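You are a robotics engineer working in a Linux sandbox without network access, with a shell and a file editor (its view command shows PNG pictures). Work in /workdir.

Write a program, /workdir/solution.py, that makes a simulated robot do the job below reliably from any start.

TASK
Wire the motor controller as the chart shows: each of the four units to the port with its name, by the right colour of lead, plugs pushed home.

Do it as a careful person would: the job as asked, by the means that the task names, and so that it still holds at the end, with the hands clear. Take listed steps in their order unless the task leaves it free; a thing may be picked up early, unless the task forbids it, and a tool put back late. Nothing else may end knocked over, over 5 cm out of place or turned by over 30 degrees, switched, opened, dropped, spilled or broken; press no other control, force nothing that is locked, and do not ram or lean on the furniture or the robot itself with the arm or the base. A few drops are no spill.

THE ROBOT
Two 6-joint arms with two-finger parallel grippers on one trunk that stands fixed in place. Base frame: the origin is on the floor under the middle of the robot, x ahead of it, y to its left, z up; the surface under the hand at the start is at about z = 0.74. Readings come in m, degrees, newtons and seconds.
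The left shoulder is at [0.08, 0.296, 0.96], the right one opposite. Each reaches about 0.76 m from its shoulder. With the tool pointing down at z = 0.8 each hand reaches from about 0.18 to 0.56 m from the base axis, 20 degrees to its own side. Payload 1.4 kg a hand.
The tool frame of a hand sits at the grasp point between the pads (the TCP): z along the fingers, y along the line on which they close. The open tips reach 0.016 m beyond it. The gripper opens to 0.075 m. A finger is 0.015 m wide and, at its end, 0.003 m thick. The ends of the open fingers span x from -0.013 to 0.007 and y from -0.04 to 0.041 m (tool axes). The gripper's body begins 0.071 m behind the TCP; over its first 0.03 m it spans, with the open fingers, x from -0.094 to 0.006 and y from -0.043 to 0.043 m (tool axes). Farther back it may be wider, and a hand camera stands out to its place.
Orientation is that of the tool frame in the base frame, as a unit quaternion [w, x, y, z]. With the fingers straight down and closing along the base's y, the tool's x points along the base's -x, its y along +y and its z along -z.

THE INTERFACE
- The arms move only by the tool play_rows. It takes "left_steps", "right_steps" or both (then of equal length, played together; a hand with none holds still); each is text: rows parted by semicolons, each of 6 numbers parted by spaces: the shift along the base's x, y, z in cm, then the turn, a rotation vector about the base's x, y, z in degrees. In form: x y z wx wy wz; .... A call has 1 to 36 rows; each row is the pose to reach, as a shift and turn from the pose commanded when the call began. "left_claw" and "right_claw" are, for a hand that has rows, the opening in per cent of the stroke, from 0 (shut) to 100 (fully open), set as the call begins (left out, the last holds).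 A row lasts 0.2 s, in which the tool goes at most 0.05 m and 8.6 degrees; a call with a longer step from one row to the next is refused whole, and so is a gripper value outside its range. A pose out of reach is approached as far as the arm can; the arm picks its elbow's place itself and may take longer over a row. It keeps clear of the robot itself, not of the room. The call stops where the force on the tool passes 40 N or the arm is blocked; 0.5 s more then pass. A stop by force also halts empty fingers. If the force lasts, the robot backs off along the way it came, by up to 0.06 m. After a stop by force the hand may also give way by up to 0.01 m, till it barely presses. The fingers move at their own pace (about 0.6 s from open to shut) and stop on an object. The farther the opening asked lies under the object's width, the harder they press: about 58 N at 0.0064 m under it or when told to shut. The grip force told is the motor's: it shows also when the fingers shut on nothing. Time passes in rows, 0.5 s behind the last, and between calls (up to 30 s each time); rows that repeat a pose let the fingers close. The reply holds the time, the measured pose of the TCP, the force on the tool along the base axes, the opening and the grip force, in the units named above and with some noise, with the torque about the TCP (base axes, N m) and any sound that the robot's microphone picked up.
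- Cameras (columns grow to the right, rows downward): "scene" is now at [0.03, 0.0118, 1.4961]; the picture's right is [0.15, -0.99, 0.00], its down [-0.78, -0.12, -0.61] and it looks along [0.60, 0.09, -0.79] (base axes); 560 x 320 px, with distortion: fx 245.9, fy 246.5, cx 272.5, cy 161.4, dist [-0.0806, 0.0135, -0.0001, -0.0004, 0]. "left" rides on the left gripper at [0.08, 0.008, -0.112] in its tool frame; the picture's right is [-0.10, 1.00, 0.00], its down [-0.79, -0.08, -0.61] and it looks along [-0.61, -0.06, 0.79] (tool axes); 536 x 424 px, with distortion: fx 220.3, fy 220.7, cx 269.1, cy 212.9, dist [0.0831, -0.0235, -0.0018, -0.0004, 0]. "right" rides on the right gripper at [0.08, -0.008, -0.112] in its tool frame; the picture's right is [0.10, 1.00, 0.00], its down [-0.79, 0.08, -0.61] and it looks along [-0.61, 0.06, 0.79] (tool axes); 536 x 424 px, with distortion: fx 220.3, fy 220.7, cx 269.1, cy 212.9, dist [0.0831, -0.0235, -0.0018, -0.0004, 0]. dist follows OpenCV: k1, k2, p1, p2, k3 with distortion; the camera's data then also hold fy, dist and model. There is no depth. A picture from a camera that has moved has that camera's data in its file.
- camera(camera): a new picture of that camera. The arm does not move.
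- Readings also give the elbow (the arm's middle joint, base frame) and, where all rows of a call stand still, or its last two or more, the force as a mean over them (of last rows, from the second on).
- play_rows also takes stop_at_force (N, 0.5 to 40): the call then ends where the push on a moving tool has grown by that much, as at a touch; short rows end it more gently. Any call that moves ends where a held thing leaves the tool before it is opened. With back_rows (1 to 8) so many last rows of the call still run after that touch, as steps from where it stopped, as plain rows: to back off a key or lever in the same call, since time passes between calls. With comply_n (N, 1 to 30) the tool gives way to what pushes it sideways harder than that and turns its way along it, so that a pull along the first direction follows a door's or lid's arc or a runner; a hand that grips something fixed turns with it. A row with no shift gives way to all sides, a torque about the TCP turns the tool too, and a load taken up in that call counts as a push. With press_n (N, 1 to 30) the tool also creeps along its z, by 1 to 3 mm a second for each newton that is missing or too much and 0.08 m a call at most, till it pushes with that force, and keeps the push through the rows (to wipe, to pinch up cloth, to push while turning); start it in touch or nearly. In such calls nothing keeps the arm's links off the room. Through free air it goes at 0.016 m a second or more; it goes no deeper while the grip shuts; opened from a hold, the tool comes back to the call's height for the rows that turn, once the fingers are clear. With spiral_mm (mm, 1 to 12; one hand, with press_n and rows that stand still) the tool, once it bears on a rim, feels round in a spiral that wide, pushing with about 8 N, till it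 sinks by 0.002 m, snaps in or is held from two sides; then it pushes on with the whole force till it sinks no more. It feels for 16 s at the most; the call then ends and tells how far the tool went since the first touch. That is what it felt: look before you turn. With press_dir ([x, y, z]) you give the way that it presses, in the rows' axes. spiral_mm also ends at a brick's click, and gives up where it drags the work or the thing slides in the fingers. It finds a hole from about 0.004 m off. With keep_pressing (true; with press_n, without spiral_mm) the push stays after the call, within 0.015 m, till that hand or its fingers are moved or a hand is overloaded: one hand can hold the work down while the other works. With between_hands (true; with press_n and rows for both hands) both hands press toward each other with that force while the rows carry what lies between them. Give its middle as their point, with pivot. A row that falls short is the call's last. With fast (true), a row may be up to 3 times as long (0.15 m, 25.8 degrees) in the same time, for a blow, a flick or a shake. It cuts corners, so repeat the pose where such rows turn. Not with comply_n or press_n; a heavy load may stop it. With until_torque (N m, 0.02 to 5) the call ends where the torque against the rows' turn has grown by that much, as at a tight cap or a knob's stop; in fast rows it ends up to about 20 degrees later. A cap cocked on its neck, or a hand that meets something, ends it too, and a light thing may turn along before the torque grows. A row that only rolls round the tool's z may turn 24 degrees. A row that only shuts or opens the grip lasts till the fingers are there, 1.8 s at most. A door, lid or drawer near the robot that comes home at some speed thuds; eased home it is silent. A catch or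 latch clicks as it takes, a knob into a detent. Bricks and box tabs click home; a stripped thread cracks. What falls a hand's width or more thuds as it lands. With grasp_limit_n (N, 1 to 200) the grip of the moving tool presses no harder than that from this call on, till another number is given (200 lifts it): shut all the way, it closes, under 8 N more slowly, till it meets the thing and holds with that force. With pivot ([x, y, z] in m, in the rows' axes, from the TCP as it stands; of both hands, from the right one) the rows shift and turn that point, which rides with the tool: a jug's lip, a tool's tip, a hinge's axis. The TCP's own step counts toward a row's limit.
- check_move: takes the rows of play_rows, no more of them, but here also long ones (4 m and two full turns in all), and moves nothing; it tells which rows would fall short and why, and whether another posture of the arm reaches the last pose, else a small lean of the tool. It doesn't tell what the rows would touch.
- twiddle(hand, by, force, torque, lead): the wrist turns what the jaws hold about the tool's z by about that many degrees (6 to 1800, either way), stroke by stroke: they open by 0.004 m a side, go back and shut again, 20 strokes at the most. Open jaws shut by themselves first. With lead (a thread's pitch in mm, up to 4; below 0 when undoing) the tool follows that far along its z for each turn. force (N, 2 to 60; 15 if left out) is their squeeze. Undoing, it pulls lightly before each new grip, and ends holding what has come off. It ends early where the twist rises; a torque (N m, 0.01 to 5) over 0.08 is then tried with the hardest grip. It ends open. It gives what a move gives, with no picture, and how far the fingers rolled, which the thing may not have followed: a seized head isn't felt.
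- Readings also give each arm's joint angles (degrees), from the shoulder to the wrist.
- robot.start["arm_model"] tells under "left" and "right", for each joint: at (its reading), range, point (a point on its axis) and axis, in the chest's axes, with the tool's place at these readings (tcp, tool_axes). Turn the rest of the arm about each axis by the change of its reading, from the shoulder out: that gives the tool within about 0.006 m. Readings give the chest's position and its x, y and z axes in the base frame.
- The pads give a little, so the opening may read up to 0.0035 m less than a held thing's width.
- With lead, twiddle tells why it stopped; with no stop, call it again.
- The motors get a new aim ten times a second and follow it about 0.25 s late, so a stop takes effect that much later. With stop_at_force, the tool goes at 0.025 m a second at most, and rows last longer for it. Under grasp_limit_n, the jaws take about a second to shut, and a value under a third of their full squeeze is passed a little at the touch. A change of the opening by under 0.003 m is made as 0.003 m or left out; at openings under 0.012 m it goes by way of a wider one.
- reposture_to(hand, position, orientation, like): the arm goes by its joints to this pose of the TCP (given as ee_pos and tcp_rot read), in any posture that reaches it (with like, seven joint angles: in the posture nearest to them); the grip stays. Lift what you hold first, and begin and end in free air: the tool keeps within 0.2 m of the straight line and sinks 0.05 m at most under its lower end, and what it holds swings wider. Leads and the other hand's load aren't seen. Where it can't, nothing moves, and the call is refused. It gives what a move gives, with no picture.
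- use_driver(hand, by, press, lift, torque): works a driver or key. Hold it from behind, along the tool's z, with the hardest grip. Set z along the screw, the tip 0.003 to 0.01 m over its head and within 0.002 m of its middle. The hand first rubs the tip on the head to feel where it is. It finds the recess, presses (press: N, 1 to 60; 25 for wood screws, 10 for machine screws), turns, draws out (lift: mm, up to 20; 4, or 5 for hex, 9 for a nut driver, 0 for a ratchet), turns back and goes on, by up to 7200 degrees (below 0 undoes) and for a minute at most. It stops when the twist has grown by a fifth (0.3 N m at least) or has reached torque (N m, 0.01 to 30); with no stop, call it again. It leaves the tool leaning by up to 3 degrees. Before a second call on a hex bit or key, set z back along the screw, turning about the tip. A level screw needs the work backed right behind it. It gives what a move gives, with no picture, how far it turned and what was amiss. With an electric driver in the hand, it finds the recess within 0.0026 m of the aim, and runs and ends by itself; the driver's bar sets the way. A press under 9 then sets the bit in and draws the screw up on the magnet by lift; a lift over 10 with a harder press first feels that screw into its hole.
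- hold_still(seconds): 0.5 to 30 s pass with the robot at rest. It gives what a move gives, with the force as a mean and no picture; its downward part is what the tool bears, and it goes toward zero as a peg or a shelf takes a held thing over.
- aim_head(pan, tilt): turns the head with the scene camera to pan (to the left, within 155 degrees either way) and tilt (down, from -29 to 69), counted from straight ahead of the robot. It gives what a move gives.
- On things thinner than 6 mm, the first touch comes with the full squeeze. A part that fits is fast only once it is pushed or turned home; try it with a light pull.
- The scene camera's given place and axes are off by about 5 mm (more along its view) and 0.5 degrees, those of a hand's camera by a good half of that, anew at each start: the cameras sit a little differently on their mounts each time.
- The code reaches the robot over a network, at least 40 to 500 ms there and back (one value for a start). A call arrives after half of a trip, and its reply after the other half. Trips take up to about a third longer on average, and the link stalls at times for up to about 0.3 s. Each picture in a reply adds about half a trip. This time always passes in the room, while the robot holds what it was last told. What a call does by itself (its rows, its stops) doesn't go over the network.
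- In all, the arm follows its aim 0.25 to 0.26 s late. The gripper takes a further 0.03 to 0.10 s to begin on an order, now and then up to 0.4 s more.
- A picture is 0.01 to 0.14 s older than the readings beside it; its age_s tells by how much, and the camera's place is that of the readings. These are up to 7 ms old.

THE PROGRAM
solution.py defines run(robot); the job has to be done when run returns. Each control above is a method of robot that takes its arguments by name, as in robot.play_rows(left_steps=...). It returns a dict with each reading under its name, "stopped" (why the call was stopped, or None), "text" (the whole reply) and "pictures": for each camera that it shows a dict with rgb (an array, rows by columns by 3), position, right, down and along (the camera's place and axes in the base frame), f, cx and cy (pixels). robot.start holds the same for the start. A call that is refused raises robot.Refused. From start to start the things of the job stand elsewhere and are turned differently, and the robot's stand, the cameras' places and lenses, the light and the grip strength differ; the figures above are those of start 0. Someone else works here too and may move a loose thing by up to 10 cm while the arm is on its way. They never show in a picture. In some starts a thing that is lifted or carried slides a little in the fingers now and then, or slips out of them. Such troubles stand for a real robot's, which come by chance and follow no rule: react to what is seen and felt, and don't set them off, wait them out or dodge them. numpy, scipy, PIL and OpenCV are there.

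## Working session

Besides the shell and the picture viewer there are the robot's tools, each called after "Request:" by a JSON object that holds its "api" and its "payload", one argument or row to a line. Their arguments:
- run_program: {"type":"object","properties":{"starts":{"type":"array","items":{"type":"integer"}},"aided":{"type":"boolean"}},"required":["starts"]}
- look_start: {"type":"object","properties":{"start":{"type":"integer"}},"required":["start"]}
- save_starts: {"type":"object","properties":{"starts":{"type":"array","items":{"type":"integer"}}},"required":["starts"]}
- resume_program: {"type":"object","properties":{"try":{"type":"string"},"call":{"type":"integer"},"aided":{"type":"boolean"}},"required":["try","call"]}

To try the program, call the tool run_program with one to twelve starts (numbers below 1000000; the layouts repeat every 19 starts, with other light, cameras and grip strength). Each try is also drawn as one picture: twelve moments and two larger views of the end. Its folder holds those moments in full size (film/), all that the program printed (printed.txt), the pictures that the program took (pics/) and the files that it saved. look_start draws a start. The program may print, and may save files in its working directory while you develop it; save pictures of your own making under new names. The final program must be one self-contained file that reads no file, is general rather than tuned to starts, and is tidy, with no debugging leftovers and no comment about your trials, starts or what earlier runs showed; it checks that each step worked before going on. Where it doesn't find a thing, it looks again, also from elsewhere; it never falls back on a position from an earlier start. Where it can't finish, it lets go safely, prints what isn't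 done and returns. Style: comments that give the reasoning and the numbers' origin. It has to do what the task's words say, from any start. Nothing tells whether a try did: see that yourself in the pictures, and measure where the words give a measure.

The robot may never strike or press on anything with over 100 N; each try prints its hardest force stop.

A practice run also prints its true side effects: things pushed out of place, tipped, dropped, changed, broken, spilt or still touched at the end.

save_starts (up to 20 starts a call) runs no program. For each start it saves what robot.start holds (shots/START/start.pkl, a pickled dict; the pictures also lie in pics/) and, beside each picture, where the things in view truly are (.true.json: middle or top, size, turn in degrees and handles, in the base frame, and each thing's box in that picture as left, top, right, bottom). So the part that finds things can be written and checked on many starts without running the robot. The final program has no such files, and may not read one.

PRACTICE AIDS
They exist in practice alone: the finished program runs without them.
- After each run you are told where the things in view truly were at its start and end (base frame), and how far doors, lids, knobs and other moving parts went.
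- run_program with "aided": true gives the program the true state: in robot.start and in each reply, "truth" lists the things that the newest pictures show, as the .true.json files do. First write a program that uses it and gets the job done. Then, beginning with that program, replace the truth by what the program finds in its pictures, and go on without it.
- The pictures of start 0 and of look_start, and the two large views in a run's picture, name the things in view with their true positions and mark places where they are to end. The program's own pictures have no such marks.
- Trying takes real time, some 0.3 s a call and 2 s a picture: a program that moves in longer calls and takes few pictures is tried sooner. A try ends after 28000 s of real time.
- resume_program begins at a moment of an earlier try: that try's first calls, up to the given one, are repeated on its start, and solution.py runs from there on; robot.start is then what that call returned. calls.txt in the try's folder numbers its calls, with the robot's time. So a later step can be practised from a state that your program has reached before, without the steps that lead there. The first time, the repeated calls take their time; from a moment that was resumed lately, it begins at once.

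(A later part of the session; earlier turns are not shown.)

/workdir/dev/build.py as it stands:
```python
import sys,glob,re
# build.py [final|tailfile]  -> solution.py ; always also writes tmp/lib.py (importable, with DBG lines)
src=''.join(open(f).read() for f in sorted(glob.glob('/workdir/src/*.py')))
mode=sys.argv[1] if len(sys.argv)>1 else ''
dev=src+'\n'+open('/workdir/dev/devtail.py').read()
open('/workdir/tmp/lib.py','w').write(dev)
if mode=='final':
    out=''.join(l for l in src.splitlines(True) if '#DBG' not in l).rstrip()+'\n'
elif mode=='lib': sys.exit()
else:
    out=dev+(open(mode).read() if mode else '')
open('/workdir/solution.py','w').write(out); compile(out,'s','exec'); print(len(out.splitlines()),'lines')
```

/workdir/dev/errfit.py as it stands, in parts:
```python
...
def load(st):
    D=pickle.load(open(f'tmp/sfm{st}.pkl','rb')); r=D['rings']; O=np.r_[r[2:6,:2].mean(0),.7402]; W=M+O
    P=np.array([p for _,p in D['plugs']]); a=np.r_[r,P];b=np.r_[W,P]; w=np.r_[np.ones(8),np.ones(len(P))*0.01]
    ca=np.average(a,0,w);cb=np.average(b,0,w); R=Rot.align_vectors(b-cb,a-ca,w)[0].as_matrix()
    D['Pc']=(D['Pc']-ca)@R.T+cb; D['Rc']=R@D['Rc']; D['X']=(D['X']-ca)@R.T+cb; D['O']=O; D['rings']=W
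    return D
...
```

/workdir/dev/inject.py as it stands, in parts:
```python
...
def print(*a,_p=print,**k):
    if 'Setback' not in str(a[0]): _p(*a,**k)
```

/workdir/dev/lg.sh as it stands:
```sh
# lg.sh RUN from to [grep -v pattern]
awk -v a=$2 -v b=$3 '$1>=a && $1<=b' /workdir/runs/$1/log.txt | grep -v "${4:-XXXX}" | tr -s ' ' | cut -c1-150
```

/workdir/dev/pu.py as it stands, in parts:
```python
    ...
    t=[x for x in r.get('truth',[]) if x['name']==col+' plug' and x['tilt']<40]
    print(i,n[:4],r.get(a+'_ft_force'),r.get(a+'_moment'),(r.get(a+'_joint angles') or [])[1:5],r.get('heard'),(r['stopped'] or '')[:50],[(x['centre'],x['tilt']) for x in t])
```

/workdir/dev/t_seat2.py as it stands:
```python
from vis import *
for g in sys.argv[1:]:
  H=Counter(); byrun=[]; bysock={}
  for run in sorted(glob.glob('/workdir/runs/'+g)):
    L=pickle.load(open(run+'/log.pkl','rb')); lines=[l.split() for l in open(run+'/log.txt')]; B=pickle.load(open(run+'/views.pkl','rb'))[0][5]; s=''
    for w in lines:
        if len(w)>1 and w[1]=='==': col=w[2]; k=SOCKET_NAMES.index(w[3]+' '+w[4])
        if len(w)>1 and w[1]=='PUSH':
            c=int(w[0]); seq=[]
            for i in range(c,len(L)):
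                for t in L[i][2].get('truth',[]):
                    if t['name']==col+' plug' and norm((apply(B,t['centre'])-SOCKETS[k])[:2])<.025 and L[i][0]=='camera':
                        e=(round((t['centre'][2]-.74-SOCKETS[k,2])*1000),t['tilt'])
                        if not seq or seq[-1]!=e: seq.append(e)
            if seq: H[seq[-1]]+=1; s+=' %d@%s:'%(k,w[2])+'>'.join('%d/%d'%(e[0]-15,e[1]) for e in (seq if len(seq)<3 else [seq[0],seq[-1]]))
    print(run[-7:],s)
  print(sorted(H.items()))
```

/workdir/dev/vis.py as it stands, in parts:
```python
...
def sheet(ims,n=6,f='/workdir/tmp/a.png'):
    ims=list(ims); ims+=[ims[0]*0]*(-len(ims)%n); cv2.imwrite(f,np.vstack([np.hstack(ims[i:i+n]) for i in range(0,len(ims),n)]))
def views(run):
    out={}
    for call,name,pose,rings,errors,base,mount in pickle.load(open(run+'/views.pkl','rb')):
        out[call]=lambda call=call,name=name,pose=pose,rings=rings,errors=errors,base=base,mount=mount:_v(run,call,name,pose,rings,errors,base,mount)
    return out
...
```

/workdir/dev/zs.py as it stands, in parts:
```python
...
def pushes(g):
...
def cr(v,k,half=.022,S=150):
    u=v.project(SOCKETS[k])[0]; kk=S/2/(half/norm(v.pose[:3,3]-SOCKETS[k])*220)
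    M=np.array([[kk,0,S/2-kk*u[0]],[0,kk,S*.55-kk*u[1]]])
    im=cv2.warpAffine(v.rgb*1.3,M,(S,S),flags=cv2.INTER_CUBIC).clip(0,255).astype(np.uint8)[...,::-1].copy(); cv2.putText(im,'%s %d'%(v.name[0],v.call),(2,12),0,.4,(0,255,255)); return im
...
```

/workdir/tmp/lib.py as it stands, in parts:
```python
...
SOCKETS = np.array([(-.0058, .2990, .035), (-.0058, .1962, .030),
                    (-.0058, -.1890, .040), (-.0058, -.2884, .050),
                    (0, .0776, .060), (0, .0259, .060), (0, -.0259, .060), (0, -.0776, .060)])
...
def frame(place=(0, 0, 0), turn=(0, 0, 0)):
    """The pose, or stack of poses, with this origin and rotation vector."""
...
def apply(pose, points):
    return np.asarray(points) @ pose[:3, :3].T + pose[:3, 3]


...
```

Request:
{"api": "resume_program", "payload": {
  "try": "059_start93",
  "call": 296,
  "aided": true
}}

```text
start 93: the program ran to its end; ended at 557 s after 12 calls; force stops 0; side effects: none; picture: runs/063_start93/film.png
truly, at the start (base frame, m): yellow lead middle [0.388, -0.033, 0.744]; yellow plug middle [0.389, 0.23, 0.747], turned -175.0 degrees; yellow plug middle [0.379, -0.297, 0.747], turned 6.0 degrees; red lead middle [0.321, 0.012, 0.743]; red plug middle [0.311, 0.276, 0.747], turned 174.0 degrees; red plug middle [0.332, -0.253, 0.747], turned 10.0 degrees; blue lead middle [0.395, -0.036, 0.743]; blue plug middle [0.35, 0.223, 0.747], turned 8.0 degrees; blue plug middle [0.445, -0.295, 0.747], turned -178.0 degrees; green lead middle [0.421, 0.079, 0.744]; green plug middle [0.439, 0.343, 0.747], turned 5.0 degrees; green plug middle [0.363, -0.176, 0.747], turned 151.0 degrees
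truly, at the end (base frame, m): yellow lead middle [0.508, 0.168, 0.811]; yellow plug middle [0.528, 0.31, 0.79], turned -58.0 degrees; yellow plug middle [0.533, 0.036, 0.815], turned -151.0 degrees; red lead middle [0.321, 0.012, 0.743]; red plug middle [0.311, 0.276, 0.747], turned 174.0 degrees; red plug middle [0.332, -0.253, 0.747], turned 10.0 degrees; blue lead middle [0.458, 0.063, 0.801]; blue plug middle [0.344, 0.243, 0.747], turned 9.0 degrees; blue plug middle [0.534, -0.068, 0.817], turned -149.0 degrees; green lead middle [0.553, -0.052, 0.836]; green plug middle [0.533, -0.016, 0.815], turned -32.0 degrees; green plug middle [0.527, -0.181, 0.795], turned -58.0 degrees; wiring chart middle [0.755, -0.01, 0.873], turned -86.0 degrees
KEYS port 3    ! play_rows None snap
5   PUSH 17 [-10.4   0.9 -24.2] [-2. -0. 21.]
10   seat [-0.   1.4 -2.2] [ 0.6 -0. ] [0.67]
10   seat [ 0.7 -0.1 -1.9] [ 0.3 -4. ] [0.9]
 [([0.344, 0.243, 0.747], 90), ([0.534, -0.068, 0.817], 4)]
```

```bash
cd /workdir && python dev/build.py
```

```text
1604 lines
```

Request:
{"api": "run_program", "payload": {
  "starts": [20,21,27,33,34,44,47,48,49,51],
  "aided": true
}}

```text
start 20: the program ran to its end; ended at 713 s after 417 calls; force stops 0; side effects: none; picture: runs/064_start20/film.png
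truly, at the start (base frame, m): yellow lead middle [0.384, 0.02, 0.743]; yellow plug middle [0.389, 0.285, 0.747], turned 170.0 degrees; yellow plug middle [0.381, -0.245, 0.747], turned 10.0 degrees; red lead middle [0.304, 0.082, 0.743]; red plug middle [0.33, 0.346, 0.747], turned 104.0 degrees; red plug middle [0.28, -0.182, 0.747], turned 4.0 degrees; blue lead middle [0.353, 0.168, 0.743]; blue plug middle [0.347, 0.431, 0.747], turned 12.0 degrees; blue plug middle [0.302, -0.088, 0.747], turned 147.0 degrees; green lead middle [0.419, 0.088, 0.743]; green plug middle [0.421, 0.353, 0.747], turned 7.0 degrees; green plug middle [0.416, -0.177, 0.747], turned 7.0 degrees
truly, at the end (base frame, m): yellow lead middle [0.602, 0.231, 0.88]; yellow plug middle [0.528, 0.36, 0.79], turned -23.0 degrees; yellow plug middle [0.533, 0.086, 0.815], turned -149.0 degrees; red lead middle [0.569, -0.059, 0.892]; red plug middle [0.533, 0.138, 0.815], turned -19.0 degrees; red plug middle [0.527, -0.23, 0.805], turned 156.0 degrees; blue lead middle [0.504, 0.099, 0.815]; blue plug middle [0.527, 0.257, 0.785], turned 3.0 degrees; blue plug middle [0.533, -0.018, 0.815], turned 132.0 degrees; green lead middle [0.549, 0.008, 0.84]; green plug middle [0.533, 0.034, 0.815], turned -15.0 degrees; green plug middle [0.527, -0.13, 0.795], turned 20.0 degrees
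All eight plugs are home.

start 21: the program ran to its end; ended at 818 s after 414 calls; force stops 0; side effects: none; picture: runs/064_start21/film.png
truly, at the start (base frame, m): yellow lead middle [0.408, -0.102, 0.743]; yellow plug middle [0.396, 0.162, 0.747], turned 174.0 degrees; yellow plug middle [0.42, -0.367, 0.747], turned 11.0 degrees; red lead middle [0.314, -0.152, 0.743]; red plug middle [0.296, 0.112, 0.747], turned 176.0 degrees; red plug middle [0.333, -0.416, 0.747], turned 12.0 degrees; blue lead middle [0.354, -0.022, 0.743]; blue plug middle [0.347, 0.242, 0.747], turned 10.0 degrees; blue plug middle [0.363, -0.287, 0.747], turned 174.0 degrees; green lead middle [0.428, 0.007, 0.743]; green plug middle [0.415, 0.272, 0.747], turned 11.0 degrees; green plug middle [0.441, -0.257, 0.747], turned 11.0 degrees
truly, at the end (base frame, m): yellow lead middle [0.587, 0.104, 0.817]; yellow plug middle [0.528, 0.26, 0.79], turned -95.0 degrees; yellow plug middle [0.533, -0.014, 0.815], turned -149.0 degrees; red lead middle [0.578, -0.156, 0.885]; red plug middle [0.533, 0.038, 0.815], turned -29.0 degrees; red plug middle [0.527, -0.33, 0.805], turned 168.0 degrees; blue lead middle [0.505, 0.025, 0.8]; blue plug middle [0.527, 0.157, 0.785], turned 15.0 degrees; blue plug middle [0.533, -0.118, 0.815], turned -159.0 degrees; green lead middle [0.551, -0.09, 0.839]; green plug middle [0.533, -0.066, 0.815], turned -34.0 degrees; green plug middle [0.527, -0.23, 0.795], turned 18.0 degrees
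All eight plugs are home.

start 27: the program ran to its end; ended at 793 s after 443 calls; force stops 0; side effects: none; picture: runs/064_start27/film.png
truly, at the start (base frame, m): yellow lead middle [0.399, -0.007, 0.743]; yellow plug middle [0.399, 0.258, 0.747], turned 172.0 degrees; yellow plug middle [0.4, -0.272, 0.747], turned 8.0 degrees; red lead middle [0.307, -0.066, 0.743]; red plug middle [0.283, 0.197, 0.747], turned 177.0 degrees; red plug middle [0.333, -0.33, 0.747], turned 14.0 degrees; blue lead middle [0.341, 0.112, 0.743]; blue plug middle [0.319, 0.376, 0.747], turned 13.0 degrees; blue plug middle [0.363, -0.152, 0.747], turned 177.0 degrees; green lead middle [0.428, 0.089, 0.743]; green plug middle [0.424, 0.353, 0.747], turned 9.0 degrees; green plug middle [0.432, -0.176, 0.747], turned 9.0 degrees
truly, at the end (base frame, m): yellow lead middle [0.597, 0.165, 0.836]; yellow plug middle [0.527, 0.31, 0.79], turned -79.0 degrees; yellow plug middle [0.533, 0.036, 0.815], turned -154.0 degrees; red lead middle [0.577, -0.107, 0.885]; red plug middle [0.533, 0.088, 0.815], turned -23.0 degrees; red plug middle [0.527, -0.28, 0.805], turned 153.0 degrees; blue lead middle [0.493, 0.063, 0.809]; blue plug middle [0.527, 0.207, 0.785], turned -10.0 degrees; blue plug middle [0.533, -0.068, 0.815], turned 146.0 degrees; green lead middle [0.547, -0.034, 0.84]; green plug middle [0.527, -0.18, 0.796], turned 105.0 degrees
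All eight plugs are home.

start 33: the program ran to its end; ended at 687 s after 422 calls; force stops 0; side effects: none; picture: runs/064_start33/film.png
truly, at the start (base frame, m): yellow lead middle [0.402, -0.027, 0.743]; yellow plug middle [0.397, 0.238, 0.747], turned 173.0 degrees; yellow plug middle [0.407, -0.292, 0.747], turned 9.0 degrees; red lead middle [0.288, 0.023, 0.743]; red plug middle [0.285, 0.287, 0.747], turned 173.0 degrees; red plug middle [0.293, -0.242, 0.747], turned 9.0 degrees; blue lead middle [0.333, 0.14, 0.743]; blue plug middle [0.313, 0.404, 0.747], turned 13.0 degrees; blue plug middle [0.355, -0.124, 0.747], turned 177.0 degrees; green lead middle [0.426, 0.071, 0.743]; green plug middle [0.435, 0.336, 0.747], turned 6.0 degrees; green plug middle [0.417, -0.193, 0.747], turned 6.0 degrees
truly, at the end (base frame, m): yellow lead middle [0.536, 0.181, 0.831]; yellow plug middle [0.527, 0.36, 0.79], turned -172.0 degrees; yellow plug middle [0.533, 0.086, 0.815], turned -155.0 degrees; red lead middle [0.57, -0.059, 0.891]; red plug middle [0.533, 0.138, 0.815], turned -18.0 degrees; red plug middle [0.527, -0.23, 0.805], turned 157.0 degrees; blue lead middle [0.521, 0.094, 0.835]; blue plug middle [0.527, 0.257, 0.785], turned -4.0 degrees; blue plug middle [0.533, -0.018, 0.815], turned 131.0 degrees; green lead middle [0.611, -0.026, 0.851]; green plug middle [0.533, 0.034, 0.815], turned -18.0 degrees; green plug middle [0.527, -0.13, 0.795], turned -69.0 degrees
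All eight plugs are home.

start 34: the program ran to its end; ended at 1052 s after 616 calls; force stops 0; side effects: none; picture: runs/064_start34/film.png
truly, at the start (base frame, m): yellow lead middle [0.388, -0.107, 0.743]; yellow plug middle [0.41, 0.157, 0.747], turned 7.0 degrees; yellow plug middle [0.368, -0.371, 0.747], turned 4.0 degrees; red lead middle [0.299, -0.082, 0.743]; red plug middle [0.29, 0.183, 0.747], turned 174.0 degrees; red plug middle [0.309, -0.346, 0.747], turned 10.0 degrees; blue lead middle [0.357, 0.012, 0.743]; blue plug middle [0.349, 0.276, 0.747], turned 10.0 degrees; blue plug middle [0.365, -0.253, 0.747], turned 174.0 degrees; green lead middle [0.41, 0.011, 0.743]; green plug middle [0.391, 0.275, 0.747], turned 12.0 degrees; green plug middle [0.428, -0.253, 0.747], turned 12.0 degrees
truly, at the end (base frame, m): yellow lead middle [0.542, 0.078, 0.829]; yellow plug middle [0.527, 0.26, 0.791], turned 76.0 degrees; yellow plug middle [0.533, -0.014, 0.815], turned -150.0 degrees; red lead middle [0.546, -0.159, 0.859]; red plug middle [0.532, 0.038, 0.817], turned -52.0 degrees; red plug middle [0.527, -0.33, 0.805], turned 178.0 degrees; blue lead middle [0.574, 0.046, 0.841]; blue plug middle [0.527, 0.157, 0.785], turned 15.0 degrees; blue plug middle [0.533, -0.118, 0.815], turned -159.0 degrees; green lead middle [0.538, -0.096, 0.833]; green plug middle [0.533, -0.066, 0.815], turned -35.0 degrees; green plug middle [0.527, -0.23, 0.795], turned 11.0 degrees
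Setback: the plug does not snap into the PEDAL port.
Setback: the fingers closed to 0 mm, not on the blue cable.
All eight plugs are home.

start 44: the program ran to its end; ended at 833 s after 449 calls; force stops 0; side effects: none; picture: runs/064_start44/film.png
truly, at the start (base frame, m): yellow lead middle [0.42, -0.125, 0.743]; yellow plug middle [0.472, 0.134, 0.747], turned 143.0 degrees; yellow plug middle [0.368, -0.385, 0.747], turned -3.0 degrees; red lead middle [0.346, -0.048, 0.743]; red plug middle [0.329, 0.216, 0.747], turned 176.0 degrees; red plug middle [0.368, -0.312, 0.747], turned 12.0 degrees; blue lead middle [0.356, 0.118, 0.744]; blue plug middle [0.343, 0.381, 0.747], turned 9.0 degrees; blue plug middle [0.322, -0.139, 0.747], turned -22.0 degrees; green lead middle [0.428, 0.089, 0.743]; green plug middle [0.436, 0.354, 0.747], turned 6.0 degrees; green plug middle [0.423, -0.175, 0.747], turned 179.0 degrees
truly, at the end (base frame, m): yellow lead middle [0.502, 0.143, 0.814]; yellow plug middle [0.528, 0.31, 0.79], turned -89.0 degrees; red lead middle [0.575, -0.108, 0.887]; red plug middle [0.533, 0.088, 0.815], turned -22.0 degrees; red plug middle [0.527, -0.28, 0.805], turned 153.0 degrees; blue lead middle [0.487, 0.071, 0.821]; blue plug middle [0.527, 0.207, 0.785], turned -10.0 degrees; blue plug middle [0.533, -0.068, 0.815], turned 114.0 degrees; green lead middle [0.547, -0.032, 0.839]; green plug middle [0.533, -0.016, 0.815], turned -31.0 degrees; green plug middle [0.527, -0.18, 0.795], turned 142.0 degrees
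All eight plugs are home.

start 47: the program ran to its end; ended at 932 s after 465 calls; force stops 0; side effects: none; picture: runs/064_start47/film.png
truly, at the start (base frame, m): yellow lead middle [0.413, -0.116, 0.743]; yellow plug middle [0.396, 0.148, 0.747], turned 176.0 degrees; yellow plug middle [0.431, -0.381, 0.747], turned 12.0 degrees; red lead middle [0.348, -0.086, 0.743]; red plug middle [0.324, 0.178, 0.747], turned 179.0 degrees; red plug middle [0.363, -0.35, 0.747], turned 11.0 degrees; blue lead middle [0.358, 0.056, 0.743]; blue plug middle [0.334, 0.32, 0.747], turned 13.0 degrees; blue plug middle [0.382, -0.208, 0.747], turned 177.0 degrees; green lead middle [0.459, 0.142, 0.743]; green plug middle [0.45, 0.406, 0.747], turned 10.0 degrees; green plug middle [0.469, -0.123, 0.747], turned 10.0 degrees
truly, at the end (base frame, m): yellow lead middle [0.534, 0.122, 0.832]; yellow plug middle [0.527, 0.309, 0.791], turned 61.0 degrees; yellow plug middle [0.533, 0.036, 0.815], turned -154.0 degrees; red lead middle [0.578, -0.11, 0.875]; red plug middle [0.533, 0.088, 0.815], turned -24.0 degrees; red plug middle [0.527, -0.28, 0.805], turned 124.0 degrees; blue lead middle [0.506, 0.076, 0.8]; blue plug middle [0.527, 0.207, 0.785], turned 21.0 degrees; blue plug middle [0.533, -0.068, 0.815], turned -154.0 degrees; green lead middle [0.533, -0.027, 0.835]; green plug middle [0.527, -0.18, 0.795], turned -165.0 degrees
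All eight plugs are home.

start 48: the program ran to its end; ended at 908 s after 498 calls; force stops 0; side effects: none; picture: runs/064_start48/film.png
truly, at the start (base frame, m): yellow lead middle [0.428, -0.15, 0.743]; yellow plug middle [0.496, 0.095, 0.747], turned -50.0 degrees; yellow plug middle [0.425, -0.413, 0.747], turned 173.0 degrees; red lead middle [0.343, -0.172, 0.743]; red plug middle [0.321, 0.092, 0.747], turned 20.0 degrees; red plug middle [0.369, -0.436, 0.747], turned 176.0 degrees; blue lead middle [0.401, 0.078, 0.743]; blue plug middle [0.437, 0.34, 0.747], turned 36.0 degrees; blue plug middle [0.379, -0.185, 0.747], turned 41.0 degrees; green lead middle [0.424, -0.03, 0.746]; green plug middle [0.373, 0.215, 0.747], turned 23.0 degrees; green plug middle [0.321, -0.24, 0.748], turned 119.0 degrees
truly, at the end (base frame, m): yellow lead middle [0.521, 0.084, 0.815]; yellow plug middle [0.528, 0.259, 0.791], turned -95.0 degrees; yellow plug middle [0.533, -0.014, 0.816], turned -149.0 degrees; red lead middle [0.526, -0.131, 0.853]; red plug middle [0.533, 0.038, 0.815], turned 109.0 degrees; red plug middle [0.527, -0.33, 0.805], turned 177.0 degrees; blue lead middle [0.606, 0.018, 0.863]; blue plug middle [0.527, 0.157, 0.785], turned -15.0 degrees; blue plug middle [0.533, -0.118, 0.815], turned 172.0 degrees; green lead middle [0.499, -0.087, 0.811]; green plug middle [0.533, -0.066, 0.815], turned 54.0 degrees; green plug middle [0.527, -0.23, 0.795], turned 9.0 degrees
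All eight plugs are home.

start 49: the program ran to its end; ended at 751 s after 435 calls; force stops 0; side effects: none; picture: runs/064_start49/film.png
truly, at the start (base frame, m): yellow lead middle [0.392, -0.048, 0.744]; yellow plug middle [0.382, 0.21, 0.747], turned -10.0 degrees; yellow plug middle [0.424, -0.309, 0.747], turned 176.0 degrees; red lead middle [0.327, -0.052, 0.743]; red plug middle [0.276, 0.208, 0.747], turned -179.0 degrees; red plug middle [0.378, -0.311, 0.747], turned 19.0 degrees; blue lead middle [0.4, 0.109, 0.744]; blue plug middle [0.454, 0.353, 0.747], turned 17.0 degrees; blue plug middle [0.361, -0.131, 0.747], turned -163.0 degrees; green lead middle [0.376, 0.03, 0.744]; green plug middle [0.409, 0.291, 0.747], turned 168.0 degrees; green plug middle [0.384, -0.231, 0.747], turned 10.0 degrees
truly, at the end (base frame, m): yellow lead middle [0.53, 0.134, 0.832]; yellow plug middle [0.527, 0.31, 0.79], turned -179.0 degrees; yellow plug middle [0.533, 0.036, 0.815], turned -153.0 degrees; red lead middle [0.578, -0.109, 0.875]; red plug middle [0.533, 0.088, 0.815], turned -21.0 degrees; red plug middle [0.527, -0.28, 0.805], turned 123.0 degrees; blue lead middle [0.499, 0.054, 0.811]; blue plug middle [0.527, 0.207, 0.785], turned -17.0 degrees; blue plug middle [0.534, -0.068, 0.816], turned -152.0 degrees; green lead middle [0.486, -0.058, 0.799]; green plug middle [0.533, -0.016, 0.815], turned -35.0 degrees; green plug middle [0.527, -0.18, 0.795], turned -172.0 degrees
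All eight plugs are home.

start 51: the program ran to its end; ended at 1061 s after 611 calls; force stops 0; side effects: none; picture: runs/064_start51/film.png
truly, at the start (base frame, m): yellow lead middle [0.409, 0.153, 0.743]; yellow plug middle [0.402, 0.415, 0.747], turned 5.0 degrees; yellow plug middle [0.395, -0.107, 0.747], turned 176.0 degrees; red lead middle [0.318, 0.041, 0.743]; red plug middle [0.334, 0.305, 0.747], turned 168.0 degrees; red plug middle [0.303, -0.223, 0.747], turned 5.0 degrees; blue lead middle [0.417, -0.028, 0.744]; blue plug middle [0.369, 0.231, 0.747], turned -180.0 degrees; blue plug middle [0.46, -0.288, 0.747], turned 17.0 degrees; green lead middle [0.447, 0.12, 0.744]; green plug middle [0.433, 0.384, 0.747], turned 9.0 degrees; green plug middle [0.48, -0.142, 0.753], turned -90.0 degrees
truly, at the end (base frame, m): yellow lead middle [0.496, 0.208, 0.796]; yellow plug middle [0.527, 0.36, 0.79], turned 7.0 degrees; yellow plug middle [0.533, 0.086, 0.815], turned -138.0 degrees; red lead middle [0.578, -0.06, 0.872]; red plug middle [0.533, 0.138, 0.815], turned -18.0 degrees; red plug middle [0.527, -0.23, 0.805], turned 156.0 degrees; blue lead middle [0.51, 0.1, 0.814]; blue plug middle [0.528, 0.257, 0.785], turned -79.0 degrees; blue plug middle [0.533, -0.019, 0.815], turned -141.0 degrees; green lead middle [0.511, 0.022, 0.827]; green plug middle [0.527, -0.13, 0.795], turned 113.0 degrees
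Setback: the plug does not snap into the LAMP port.
All eight plugs are home.
```

```bash
cd /workdir/dev && cat > t_seat4.py <<'E'
from zs import *
import re
A=[]
for g in sys.argv[1:]:
  for p in pushes(g):
    L=pickle.load(open(p['run']+'/log.pkl','rb')); W={x[0]:x for x in pickle.load(open(p['run']+'/views.pkl','rb'))}; B=W[p['ring']][5]
    S=[[float(x) for x in re.findall(r'-?\d+\.?\d*',l)] for l in open(p['run']+'/log.txt') if ' seat ' in l]
    S=[s for s in S if p['push']<s[0]<p['push']+7]
    if not S: continue
    t=[t for i in range(p['push'],int(S[0][0])+1) for t in L[i][2].get('truth',[]) if t['name']==p['col']+' plug' and norm((apply(B,t['centre'])-SOCKETS[p['k']])[:2])<.025][-1]
    h=round((t['centre'][2]-.755-SOCKETS[p['k'],2])*1000); rg=len(W[p['ring']][3]); A.append((h,-S[0][3],-S[1][3],S[0][4],S[1][5],rg))
    if h>0 or max(abs(S[0][3]),abs(S[1][3]))>1.1 or not rg: print(p['run'][-7:],p['k'],int(S[0][0]),'true',h,t['tilt'],'own',-S[0][3],S[0][4],S[0][6],'helper',-S[1][3],S[1][5],S[1][6],'rings',rg)
A=np.array(A); m=(A[:,0]==0); print(len(A),A[m].mean(0).round(2),A[m].std(0).round(2))
E
python t_seat4.py '064*'; cat ../runs/064*/log.txt | grep -E 'stage|PUSH|stopped' | awk '{print $2,$3}' | sort | uniq -c
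```

```text
start20 6 105 true 0 1 own 1.6 -0.2 0.64 helper 0.3 -0.6 0.74 rings 2
start20 7 328 true 0 1 own 2.9 0.3 0.62 helper 0.6 -1.8 0.87 rings 1
start20 4 369 true 0 1 own 2.4 -0.2 0.71 helper 0.1 -1.0 1.0 rings 1
start21 5 194 true 0 1 own 1.2 -2.1 0.69 helper 0.0 -3.4 0.82 rings 2
start21 7 279 true 0 1 own 1.1 -1.2 0.64 helper 0.5 -1.1 0.92 rings 0
start27 6 120 true 0 1 own 1.3 0.6 0.86 helper 0.5 -2.6 0.92 rings 2
start27 2 168 true 1 2 own 0.7 -0.1 0.79 helper 0.8 0.5 0.76 rings 1
start33 6 103 true 0 2 own 1.2 0.6 0.81 helper 0.6 -1.8 0.78 rings 1
start33 4 371 true 0 1 own 2.7 1.8 0.71 helper -0.1 -0.9 1.0 rings 1
start34 6 106 true 0 1 own 2.0 -0.5 0.79 helper 0.3 -1.7 0.9 rings 1
start34 0 300 true 1 2 own 0.3 -1.4 0.79 helper -0.8 -2.5 0.78 rings 2
start34 4 568 true 1 3 own 1.0 0.7 0.62 helper 0.8 -1.2 0.72 rings 0
start44 2 153 true 0 1 own 0.5 -0.3 0.83 helper 1.3 0.0 0.79 rings 1
start47 5 245 true 0 1 own 2.9 0.1 0.79 helper 0.2 -0.7 1.0 rings 2
start47 0 287 true 1 2 own 0.9 -0.2 0.81 helper -0.5 0.5 0.88 rings 3
start47 4 415 true 0 1 own 6.2 -2.4 0.6 helper 0.5 -1.8 0.97 rings 0
start48 6 99 true 0 1 own 1.3 1.2 0.67 helper 0.7 -1.4 1.0 rings 5
start48 5 191 true 1 3 own 1.3 0.1 0.82 helper -0.3 -1.9 0.51 rings 2
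start48 0 312 true 1 3 own 0.0 -0.5 0.81 helper -1.0 -1.8 1.0 rings 2
start48 1 358 true 0 1 own 0.4 -0.7 0.71 helper 0.6 -0.3 0.72 rings 0
start48 3 445 true 0 1 own 0.7 0.2 0.86 helper 0.8 -1.3 0.88 rings 0
start48 4 493 true 0 1 own 1.4 1.1 0.5 helper 0.3 -3.0 0.67 rings 1
start49 7 340 true 1 4 own 0.9 1.2 0.71 helper 0.7 -2.5 0.62 rings 1
start49 4 385 true 0 1 own 2.4 -0.4 0.88 helper 0.1 -1.5 0.97 rings 1
start51 6 101 true 0 1 own 1.5 0.0 0.64 helper 0.0 -1.8 0.95 rings 4
80 [ 0.    0.88  0.21 -0.07 -0.47  1.56] [0.   0.91 0.45 0.68 1.62 0.96]
     41 PUSH 13
     30 PUSH 17
      9 PUSH 20
      2 PUSH 23
     82 stage 13
     41 stage 17
     11 stage 20
      2 stage 23
```

```bash
cd /workdir/dev && grep -nE 'TROUBLE|==|pinch|drag' ../runs/064_start34/log.txt | cut -d: -f2- | tail -14; grep -E 'TROUBLE' -B22 ../runs/064_start51/log.txt | grep -vE 'look|depth' | cut -c1-110
```

```text
243   pinch right [-69.1 -11.5  18.3] az -4 el -65.0 361.3 [-206.9   43.9   39.5]
252   drag 0.0019
260 == yellow LAMP unit
305 == blue KEYS port
348 == blue KEYS unit
395 == red PEDAL port
436 TROUBLE the plug does not snap into the PEDAL port
451 == red PEDAL port
492   pinch left [-10.8  56.   79.8] az -12 el -78.0 288.4 [-103.4   30.9   53.5]
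503   drag 0.0
503 TROUBLE the fingers closed to 0 mm, not on the blue cable
509 == red PEDAL port
529 == red PEDAL port
573 == red PEDAL unit
216   lie 0.2 [0.97, 1.0] TRUE [-2. -3. -0.] tilt 90
218   near 0.02 [-0.   0.8  0.7] -0.6 0.76 TRUE [-2. -2. -0.] tilt 90
220   near 0 [-0.  -0.3  0. ] 0.6 0.79 TRUE [-2. -2. -0.] tilt 90
220   down [-0.1  0.2  0.7]
221   held 0.0133 [-0.4  0.  10.3] az 0 el 29.0
225   yaw 32 40 post [ 14.7 138.9 190.5] az -9 el -55.8
227   ring [[-0.3, 0.0], [-0.0, 0.0]]
227     fit [-0.  -1.9 -0.7] [0.4 0. ] [0.88] TRUE [-4.  1.  0.] tilt 1
227     fit [ 0.1 -0.1  0.2] [0.2 0. ] [0.86 0.91] TRUE [-4.  1.  1.] tilt 1
227     fit [ 0. -0. -0.] [0.2 0.6] [0.81 0.87] TRUE [-4.  1.  1.] tilt 1
241     fit [-0. -0.  2.] [0. 0.] [1.] TRUE [-5.  0.  0.] tilt 1
241   tap 0.7 0 [0.1 0.5 1. ] [-2.1  1.8 -8.4] sunk 5.2
242    stage 13 7 [-1. -0. 13.]
243    stage 17 7.0 [ 6.  1. 14.]
245    stage 20 9.3 [ 1.  1. 21.]
246    stage 23 9.9 [ 5.  1. 20.]
246   PUSH 23 [-10.    1.6 -24.3] [ 5.  1. 20.]
248 TROUBLE the plug does not snap into the LAMP port
```

```bash
cd /workdir/dev && python t_seat2.py '064*' | tail -11 | cut -c1-160; cat > zs5.py <<'E'
from zs import *
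ims=[]
for a in sys.argv[1:]:
  g,k=a.split(':')
  for p in pushes(g):
    if p['k']!=int(k): continue
    V=views(p['run']); after=sorted(c for c in V if c>p['push'])[:2]
    ims+=[cr(V[c](),p['k'],.035,250) for c in [p['ring']-1,p['ring'],p['tap']]+after]
sheet(ims,5,'/workdir/tmp/b.png')
E
python zs5.py 064_start34:4 064_start49:7 064_start48:5 064_start51:5
```

```text
start20  6@20:0/1 2@17:0/1>0/1 5@17:0/1 0@17:0/1 1@13:0/1>0/0 7@17:0/1 4@13:0/1 3@17:0/1
start21  6@13:0/1 2@13:0/1>0/0 5@20:0/1 0@13:0/2 7@13:0/1>0/0 1@17:0/1 4@13:0/2>0/1 3@13:0/1
start27  6@13:0/1 2@13:1/2>1/1 5@17:0/1 0@13:0/1 1@13:0/1>0/0 7@17:0/1 4@20:0/1 3@13:0/0
start33  6@17:0/2>0/1 2@13:0/1 5@17:0/1 0@13:0/1 1@13:0/0 7@17:0/2>0/1 4@17:0/1>0/0 3@17:0/1
start34  6@20:0/1 2@13:0/1>0/0 5@17:0/1>0/1 0@13:1/2>1/1 7@13:0/1>0/0 1@17:0/1 4@23:43/1>2/3 4@20:1/3>2/3 3@13:0/1
start44  6@17:0/2>0/1 2@13:0/1>0/0 5@17:0/1>0/1 0@13:0/2>0/1 1@13:0/1>0/0 7@17:0/1 4@20:0/1 3@13:0/1
start47  6@17:0/1 2@17:0/1>0/0 5@17:0/1>0/1 0@13:1/2>1/1 7@13:0/2>0/1 1@13:0/1 4@13:0/1 3@13:0/1
start48  6@17:0/1>0/1 2@13:0/1>0/1 5@20:1/3>1/0 0@13:1/3>1/3 1@13:0/1 7@17:0/1 3@13:0/1>0/0 4@20:0/1
start49  6@17:0/1>0/0 2@13:0/1>0/0 5@17:0/1 0@13:0/1 1@13:0/2>0/1 7@17:1/4>1/3 4@13:0/1 3@17:0/1
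start51  6@13:0/1>0/1 2@20:0/1>0/1 5@23:43/1>0/1 5@17:0/1>0/1 0@13:0/1>0/0 7@17:0/1 1@17:0/2>0/1 4@13:0/2>0/1 3@13:0/1
[((15, 0), 16), ((15, 1), 57), ((15, 2), 1), ((16, 0), 1), ((16, 1), 3), ((16, 3), 2), ((17, 3), 2)]
```

View /workdir/tmp/b.png

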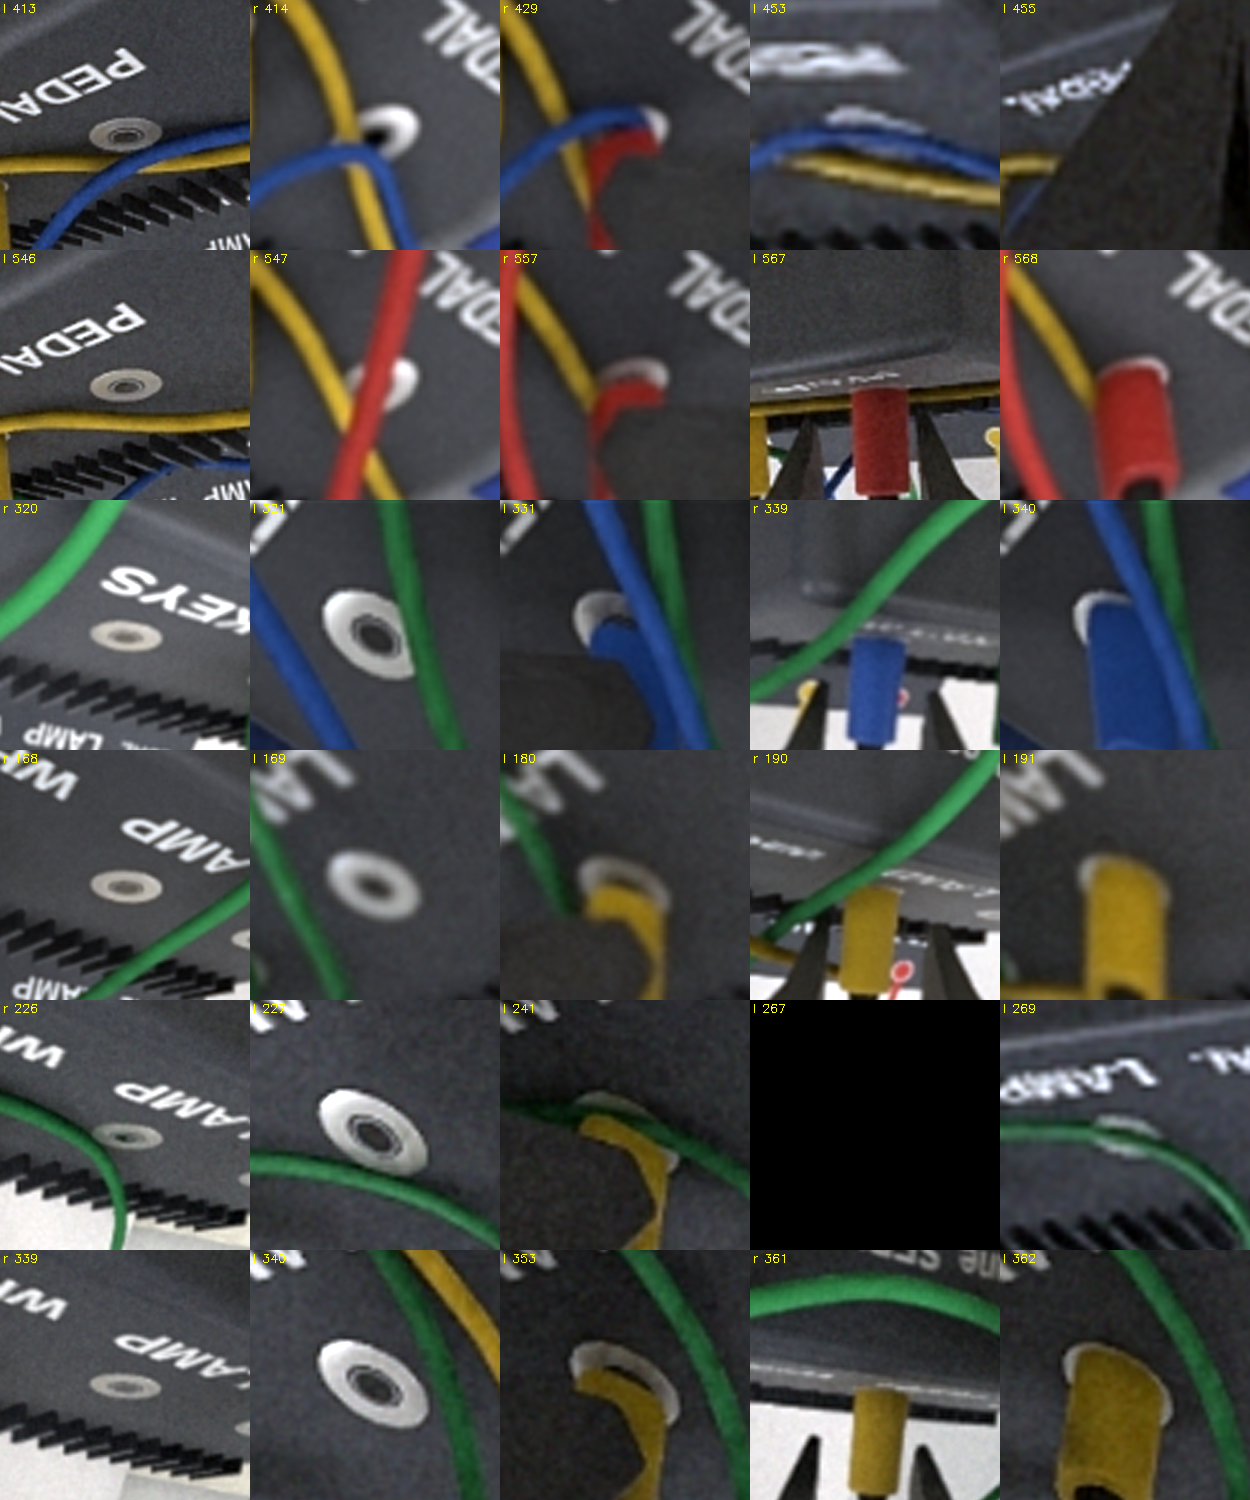

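```bash
cd /workdir/dev && sh lg.sh 064_start34 530 570 'look' | cut -c1-120; python - <<'E'
import pickle
for r,col,a,b,y in (('064_start34','red',545,616,.038),('064_start49','blue',320,345,-.068),('064_start48','yellow',290,318,.259)):
  L=pickle.load(open('/workdir/runs/%s/log.pkl'%r,'rb')); last=None
  for i in range(a,min(b,len(L))):
    t=[(x['centre'],x['tilt'],x['yaw']) for x in L[i][2].get('truth',[]) if x['name']==col+' plug' and abs(x['centre'][1]-y)<.02]
    if t and (last is None or t[0][:2]!=last[:2] or L[i][2].get('heard')): print(i,*t[0],L[i][2].get('heard') or '',end=' | '); last=t[0]
  print()
E
sh lg.sh 064_start49 305 341 'look' | cut -c1-120
```

```text
531 see [-236.5 280.3 7.1] az 103 el -0.1 [0.72]
532 grasp left plug [-235.1 274.5 15.2] az 103 el -58.0
536 lie -1.1 [1.0, 0.85] TRUE [-3. -7. 1.] tilt 90
538 near 0.02 [-0. 0.1 0.3] -0.4 0.79 TRUE [-3. -7. 1.] tilt 90
540 near 0 [-0. 0.1 -0. ] -0.1 0.57 TRUE [-3. -7. 1.] tilt 90
540 down [-0.2 0.3 0. ]
541 held 0.0143 [0.8 0. 9.9] az 0 el 32.2
545 yaw -28 -28 post [ -4.8 -34.5 188.9] az 26 el -56.0
547 ring [[-0.1, -0.0], None]
547 fit [-0. -0.2 0. ] [ 0.1 -0. ] [0.74] TRUE [ 1. -6. 0.] tilt 1
547 fit [1.7 0.1 0.1] [-0. 0.] [0.69 0.64] TRUE [-0. -5. 0.] tilt 1
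547 fit [ 5.7 -0. 0.2] [ 0.1 -15.7] [0.81 0.41] TRUE [-6. -2. 0.] tilt 1
557 fit [1.2 0. 2.4] [ 0. -0.] [0.92] TRUE [-2. -4. 1.] tilt 1
557 depth 5.6 0.92
557 tap 0.7 0 [0.6 0.2 0.3] [-2.9 1.2 -8.4] sunk 5.6
558 stage 13 7 [-1. -1. 15.]
559 stage 17 7.0 [-2. 1. 20.]
560 ! play_rows None snap
561 stage 20 7.0 [ 2. 1. 19.]
563 PUSH 20 [-10.3 0.4 -25. ] [-1. -0. 21.]
568 seat [-0. -0.3 -1. ] [ 0.7 -0. ] [0.62]
568 seat [-0.5 -0. -0.8] [ 0.1 -1.2] [0.72]
545 [0.535, 0.036, 0.858] 1 -54.0  | 548 [0.534, 0.038, 0.825] 2 -54.0  | 549 [0.535, 0.037, 0.827] 1 -54.0  | 550 [0.545, 0.035, 0.827] 2 -54.0  | 551 [0.536, 0.038, 0.825] 2 -54.0  | 552 [0.535, 0.038, 0.825] 2 -54.0  | 553 [0.534, 0.038, 0.823] 2 -54.0  | 554 [0.534, 0.038, 0.82] 2 -54.0  | 555 [0.533, 0.037, 0.82] 2 -54.0  | 556 [0.533, 0.038, 0.82] 1 -54.0  | 558 [0.533, 0.038, 0.819] 1 -54.0  | 559 [0.533, 0.038, 0.817] 1 -54.0  | 560 [0.533, 0.038, 0.816] 0 -54.0 snap | 562 [0.533, 0.038, 0.815] 0 -54.0  | 564 [0.534, 0.037, 0.816] 2 -54.0  | 565 [0.532, 0.038, 0.816] 3 -52.0  | 604 [0.532, 0.038, 0.817] 3 -52.0 snap | 
320 [0.535, -0.066, 0.856] 4 -152.0  | 322 [0.532, -0.068, 0.825] 5 -152.0  | 323 [0.534, -0.068, 0.825] 5 -152.0  | 324 [0.544, -0.06, 0.826] 4 -152.0  | 325 [0.535, -0.066, 0.824] 5 -152.0  | 326 [0.534, -0.067, 0.824] 5 -152.0  | 327 [0.533, -0.068, 0.823] 4 -152.0  | 328 [0.535, -0.067, 0.821] 4 -152.0  | 329 [0.535, -0.068, 0.82] 4 -152.0  | 332 [0.534, -0.068, 0.818] 3 -152.0  | 333 [0.534, -0.068, 0.816] 3 -152.0 snap | 335 [0.534, -0.068, 0.816] 2 -152.0  | 336 [0.534, -0.068, 0.816] 4 -152.0  | 
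290 [0.426, 0.265, 0.864] 2 -95.0  | 291 [0.528, 0.259, 0.832] 1 -95.0  | 292 [0.528, 0.26, 0.832] 1 -95.0  | 295 [0.529, 0.259, 0.803] 1 -95.0  | 296 [0.541, 0.264, 0.801] 1 -95.0  | 297 [0.53, 0.261, 0.801] 1 -95.0  | 298 [0.529, 0.26, 0.8] 1 -95.0  | 299 [0.529, 0.26, 0.801] 1 -95.0  | 300 [0.528, 0.26, 0.797] 1 -95.0  | 301 [0.528, 0.26, 0.793] 2 -95.0  | 302 [0.528, 0.26, 0.793] 1 -96.0  | 303 [0.527, 0.26, 0.793] 1 -96.0  | 305 [0.527, 0.26, 0.79] 1 -96.0 snap | 307 [0.528, 0.26, 0.79] 1 -95.0  | 308 [0.528, 0.26, 0.791] 3 -95.0  | 
307 lie 0.1 [0.97, 0.9] TRUE [-4. -3. 1.] tilt 90
312 near 0.02 [-0. 0.3 0.4] 0.3 0.79 TRUE [-5. -2. 1.] tilt 90
314 near 0 [-0. 0.4 0.1] 0.3 0.81 TRUE [-5. -2. 1.] tilt 90
314 down [-2.1 0.4 1.9]
315 held 0.0134 [-1.7 0. 12.1] az 0 el 30.7
319 yaw 26 26 post [ 18.1 6.1 213.8] az -29 el -45.6
321 ring [[-0.0, -0.1], [-0.0, 0.0]]
321 fit [ 0. -1.9 1.5] [-0.1 0. ] [0.69] TRUE [-1. -2. -1.] tilt 4
321 fit [ 1.5 -0.2 0.3] [-0.1 -0. ] [0.69 0.38] TRUE [-2. -3. -0.] tilt 4
321 fit [ 2.5 -0.1 -0.7] [ -0.2 -18.4] [0.79 0.3 ] TRUE [-5. -4. -1.] tilt 4
331 fit [ 6.5 -0. 3.6] [-0. -0.] [0.21] TRUE [-7. -5. 2.] tilt 4
331 depth 6.8 0.21
331 tap 0.7 0 [0.3 0.1 0.7] [-1.5 0.3 -7.7] sunk None
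332 stage 13 7 [ 1. -0. 11.]
333 ! play_rows None snap
333 stage 17 7.3 [ 3. 1. 15.]
335 PUSH 17 [ -8.5 0.2 -22.3] [-3. -1. 20.]
340 seat [-0. -0.8 -0.9] [ 1.2 -0. ] [0.71]
340 seat [ 1. -0.1 -0.7] [ 0.1 -2.5] [0.62]
```

```bash
cd /workdir/dev && cat > t_ease.py <<'E'
from zs import *
np.set_printoptions(suppress=True,precision=2,linewidth=200)
A=defaultdict(list)
for g in sys.argv[1:]:
  for p in pushes(g):
    L=pickle.load(open(p['run']+'/log.pkl','rb')); B=pickle.load(open(p['run']+'/views.pkl','rb'))[0][5]; R=(frame(turn=-p['yaw']*Z)@B)[:3,:3]
    if p['force']=='23': continue
    def tr(i): return [t for t in L[i][2].get('truth',[]) if t['name']==p['col']+' plug' and norm((apply(B,t['centre'])-SOCKETS[p['k']])[:2])<.025]
    T=[tr(p['push']+d) for d in (0,1,2,3)]; last=[t for i in range(p['push'],len(L)) for t in tr(i)]
    if not all(T): continue
    A[p['k']>3].append([np.r_[R@np.subtract(t[0]['centre'],last[-1]['centre'])*1000,t[0]['tilt'],R@L[p['push']+d][2][p['arm']+'_ft_force'],R@L[p['push']+d][2][p['arm']+'_moment'],R@np.subtract(L[p['push']+d][2][p['arm']+'_ee_pos'],L[p['push']+1][2][p['arm']+'_ee_pos'])*1000] for d,t in enumerate(T)])
for k in A: print('ports' if k else 'units',len(A[k])); print(np.mean(A[k],0)[:3]); print(np.std(A[k],0)[1:3])
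E
python t_ease.py '064*'
```

```text
ports 40
[[ -0.07  -0.17  -0.08   0.78  -1.11  -0.25  20.57   0.02  -0.37   0.03  -8.73   0.55 -14.07]
 [  0.24   0.01  -0.03   1.3   -1.74   0.04  -0.29   0.    -0.07   0.01   0.     0.     0.  ]
 [  0.18   0.01  -0.03   1.32  -0.28  -0.14  -0.69   0.    -0.07   0.01  -1.21  -0.21  -1.39]]
[[0.49 0.23 0.16 0.64 3.65 0.7  2.9  0.05 0.07 0.04 0.   0.   0.  ]
 [0.38 0.23 0.16 0.69 2.23 0.72 1.36 0.03 0.04 0.03 1.07 0.53 1.07]]
units 40
[[ -0.17  -0.02  -0.1    0.5   -2.68  -0.45  21.22   0.02  -0.37   0.03  -9.58   0.64 -13.42]
 [  0.29   0.08   0.     1.2   -3.13  -0.14   0.91   0.01  -0.05   0.01   0.     0.     0.  ]
 [  0.29   0.08   0.     1.18  -0.01  -0.12  -0.74   0.    -0.06   0.01  -0.95  -0.16  -1.04]]
[[0.45 0.23 0.   0.56 3.95 0.7  3.74 0.04 0.1  0.03 0.   0.   0.  ]
 [0.45 0.23 0.   0.54 1.58 0.6  1.64 0.03 0.03 0.03 0.94 0.49 1.01]]
```

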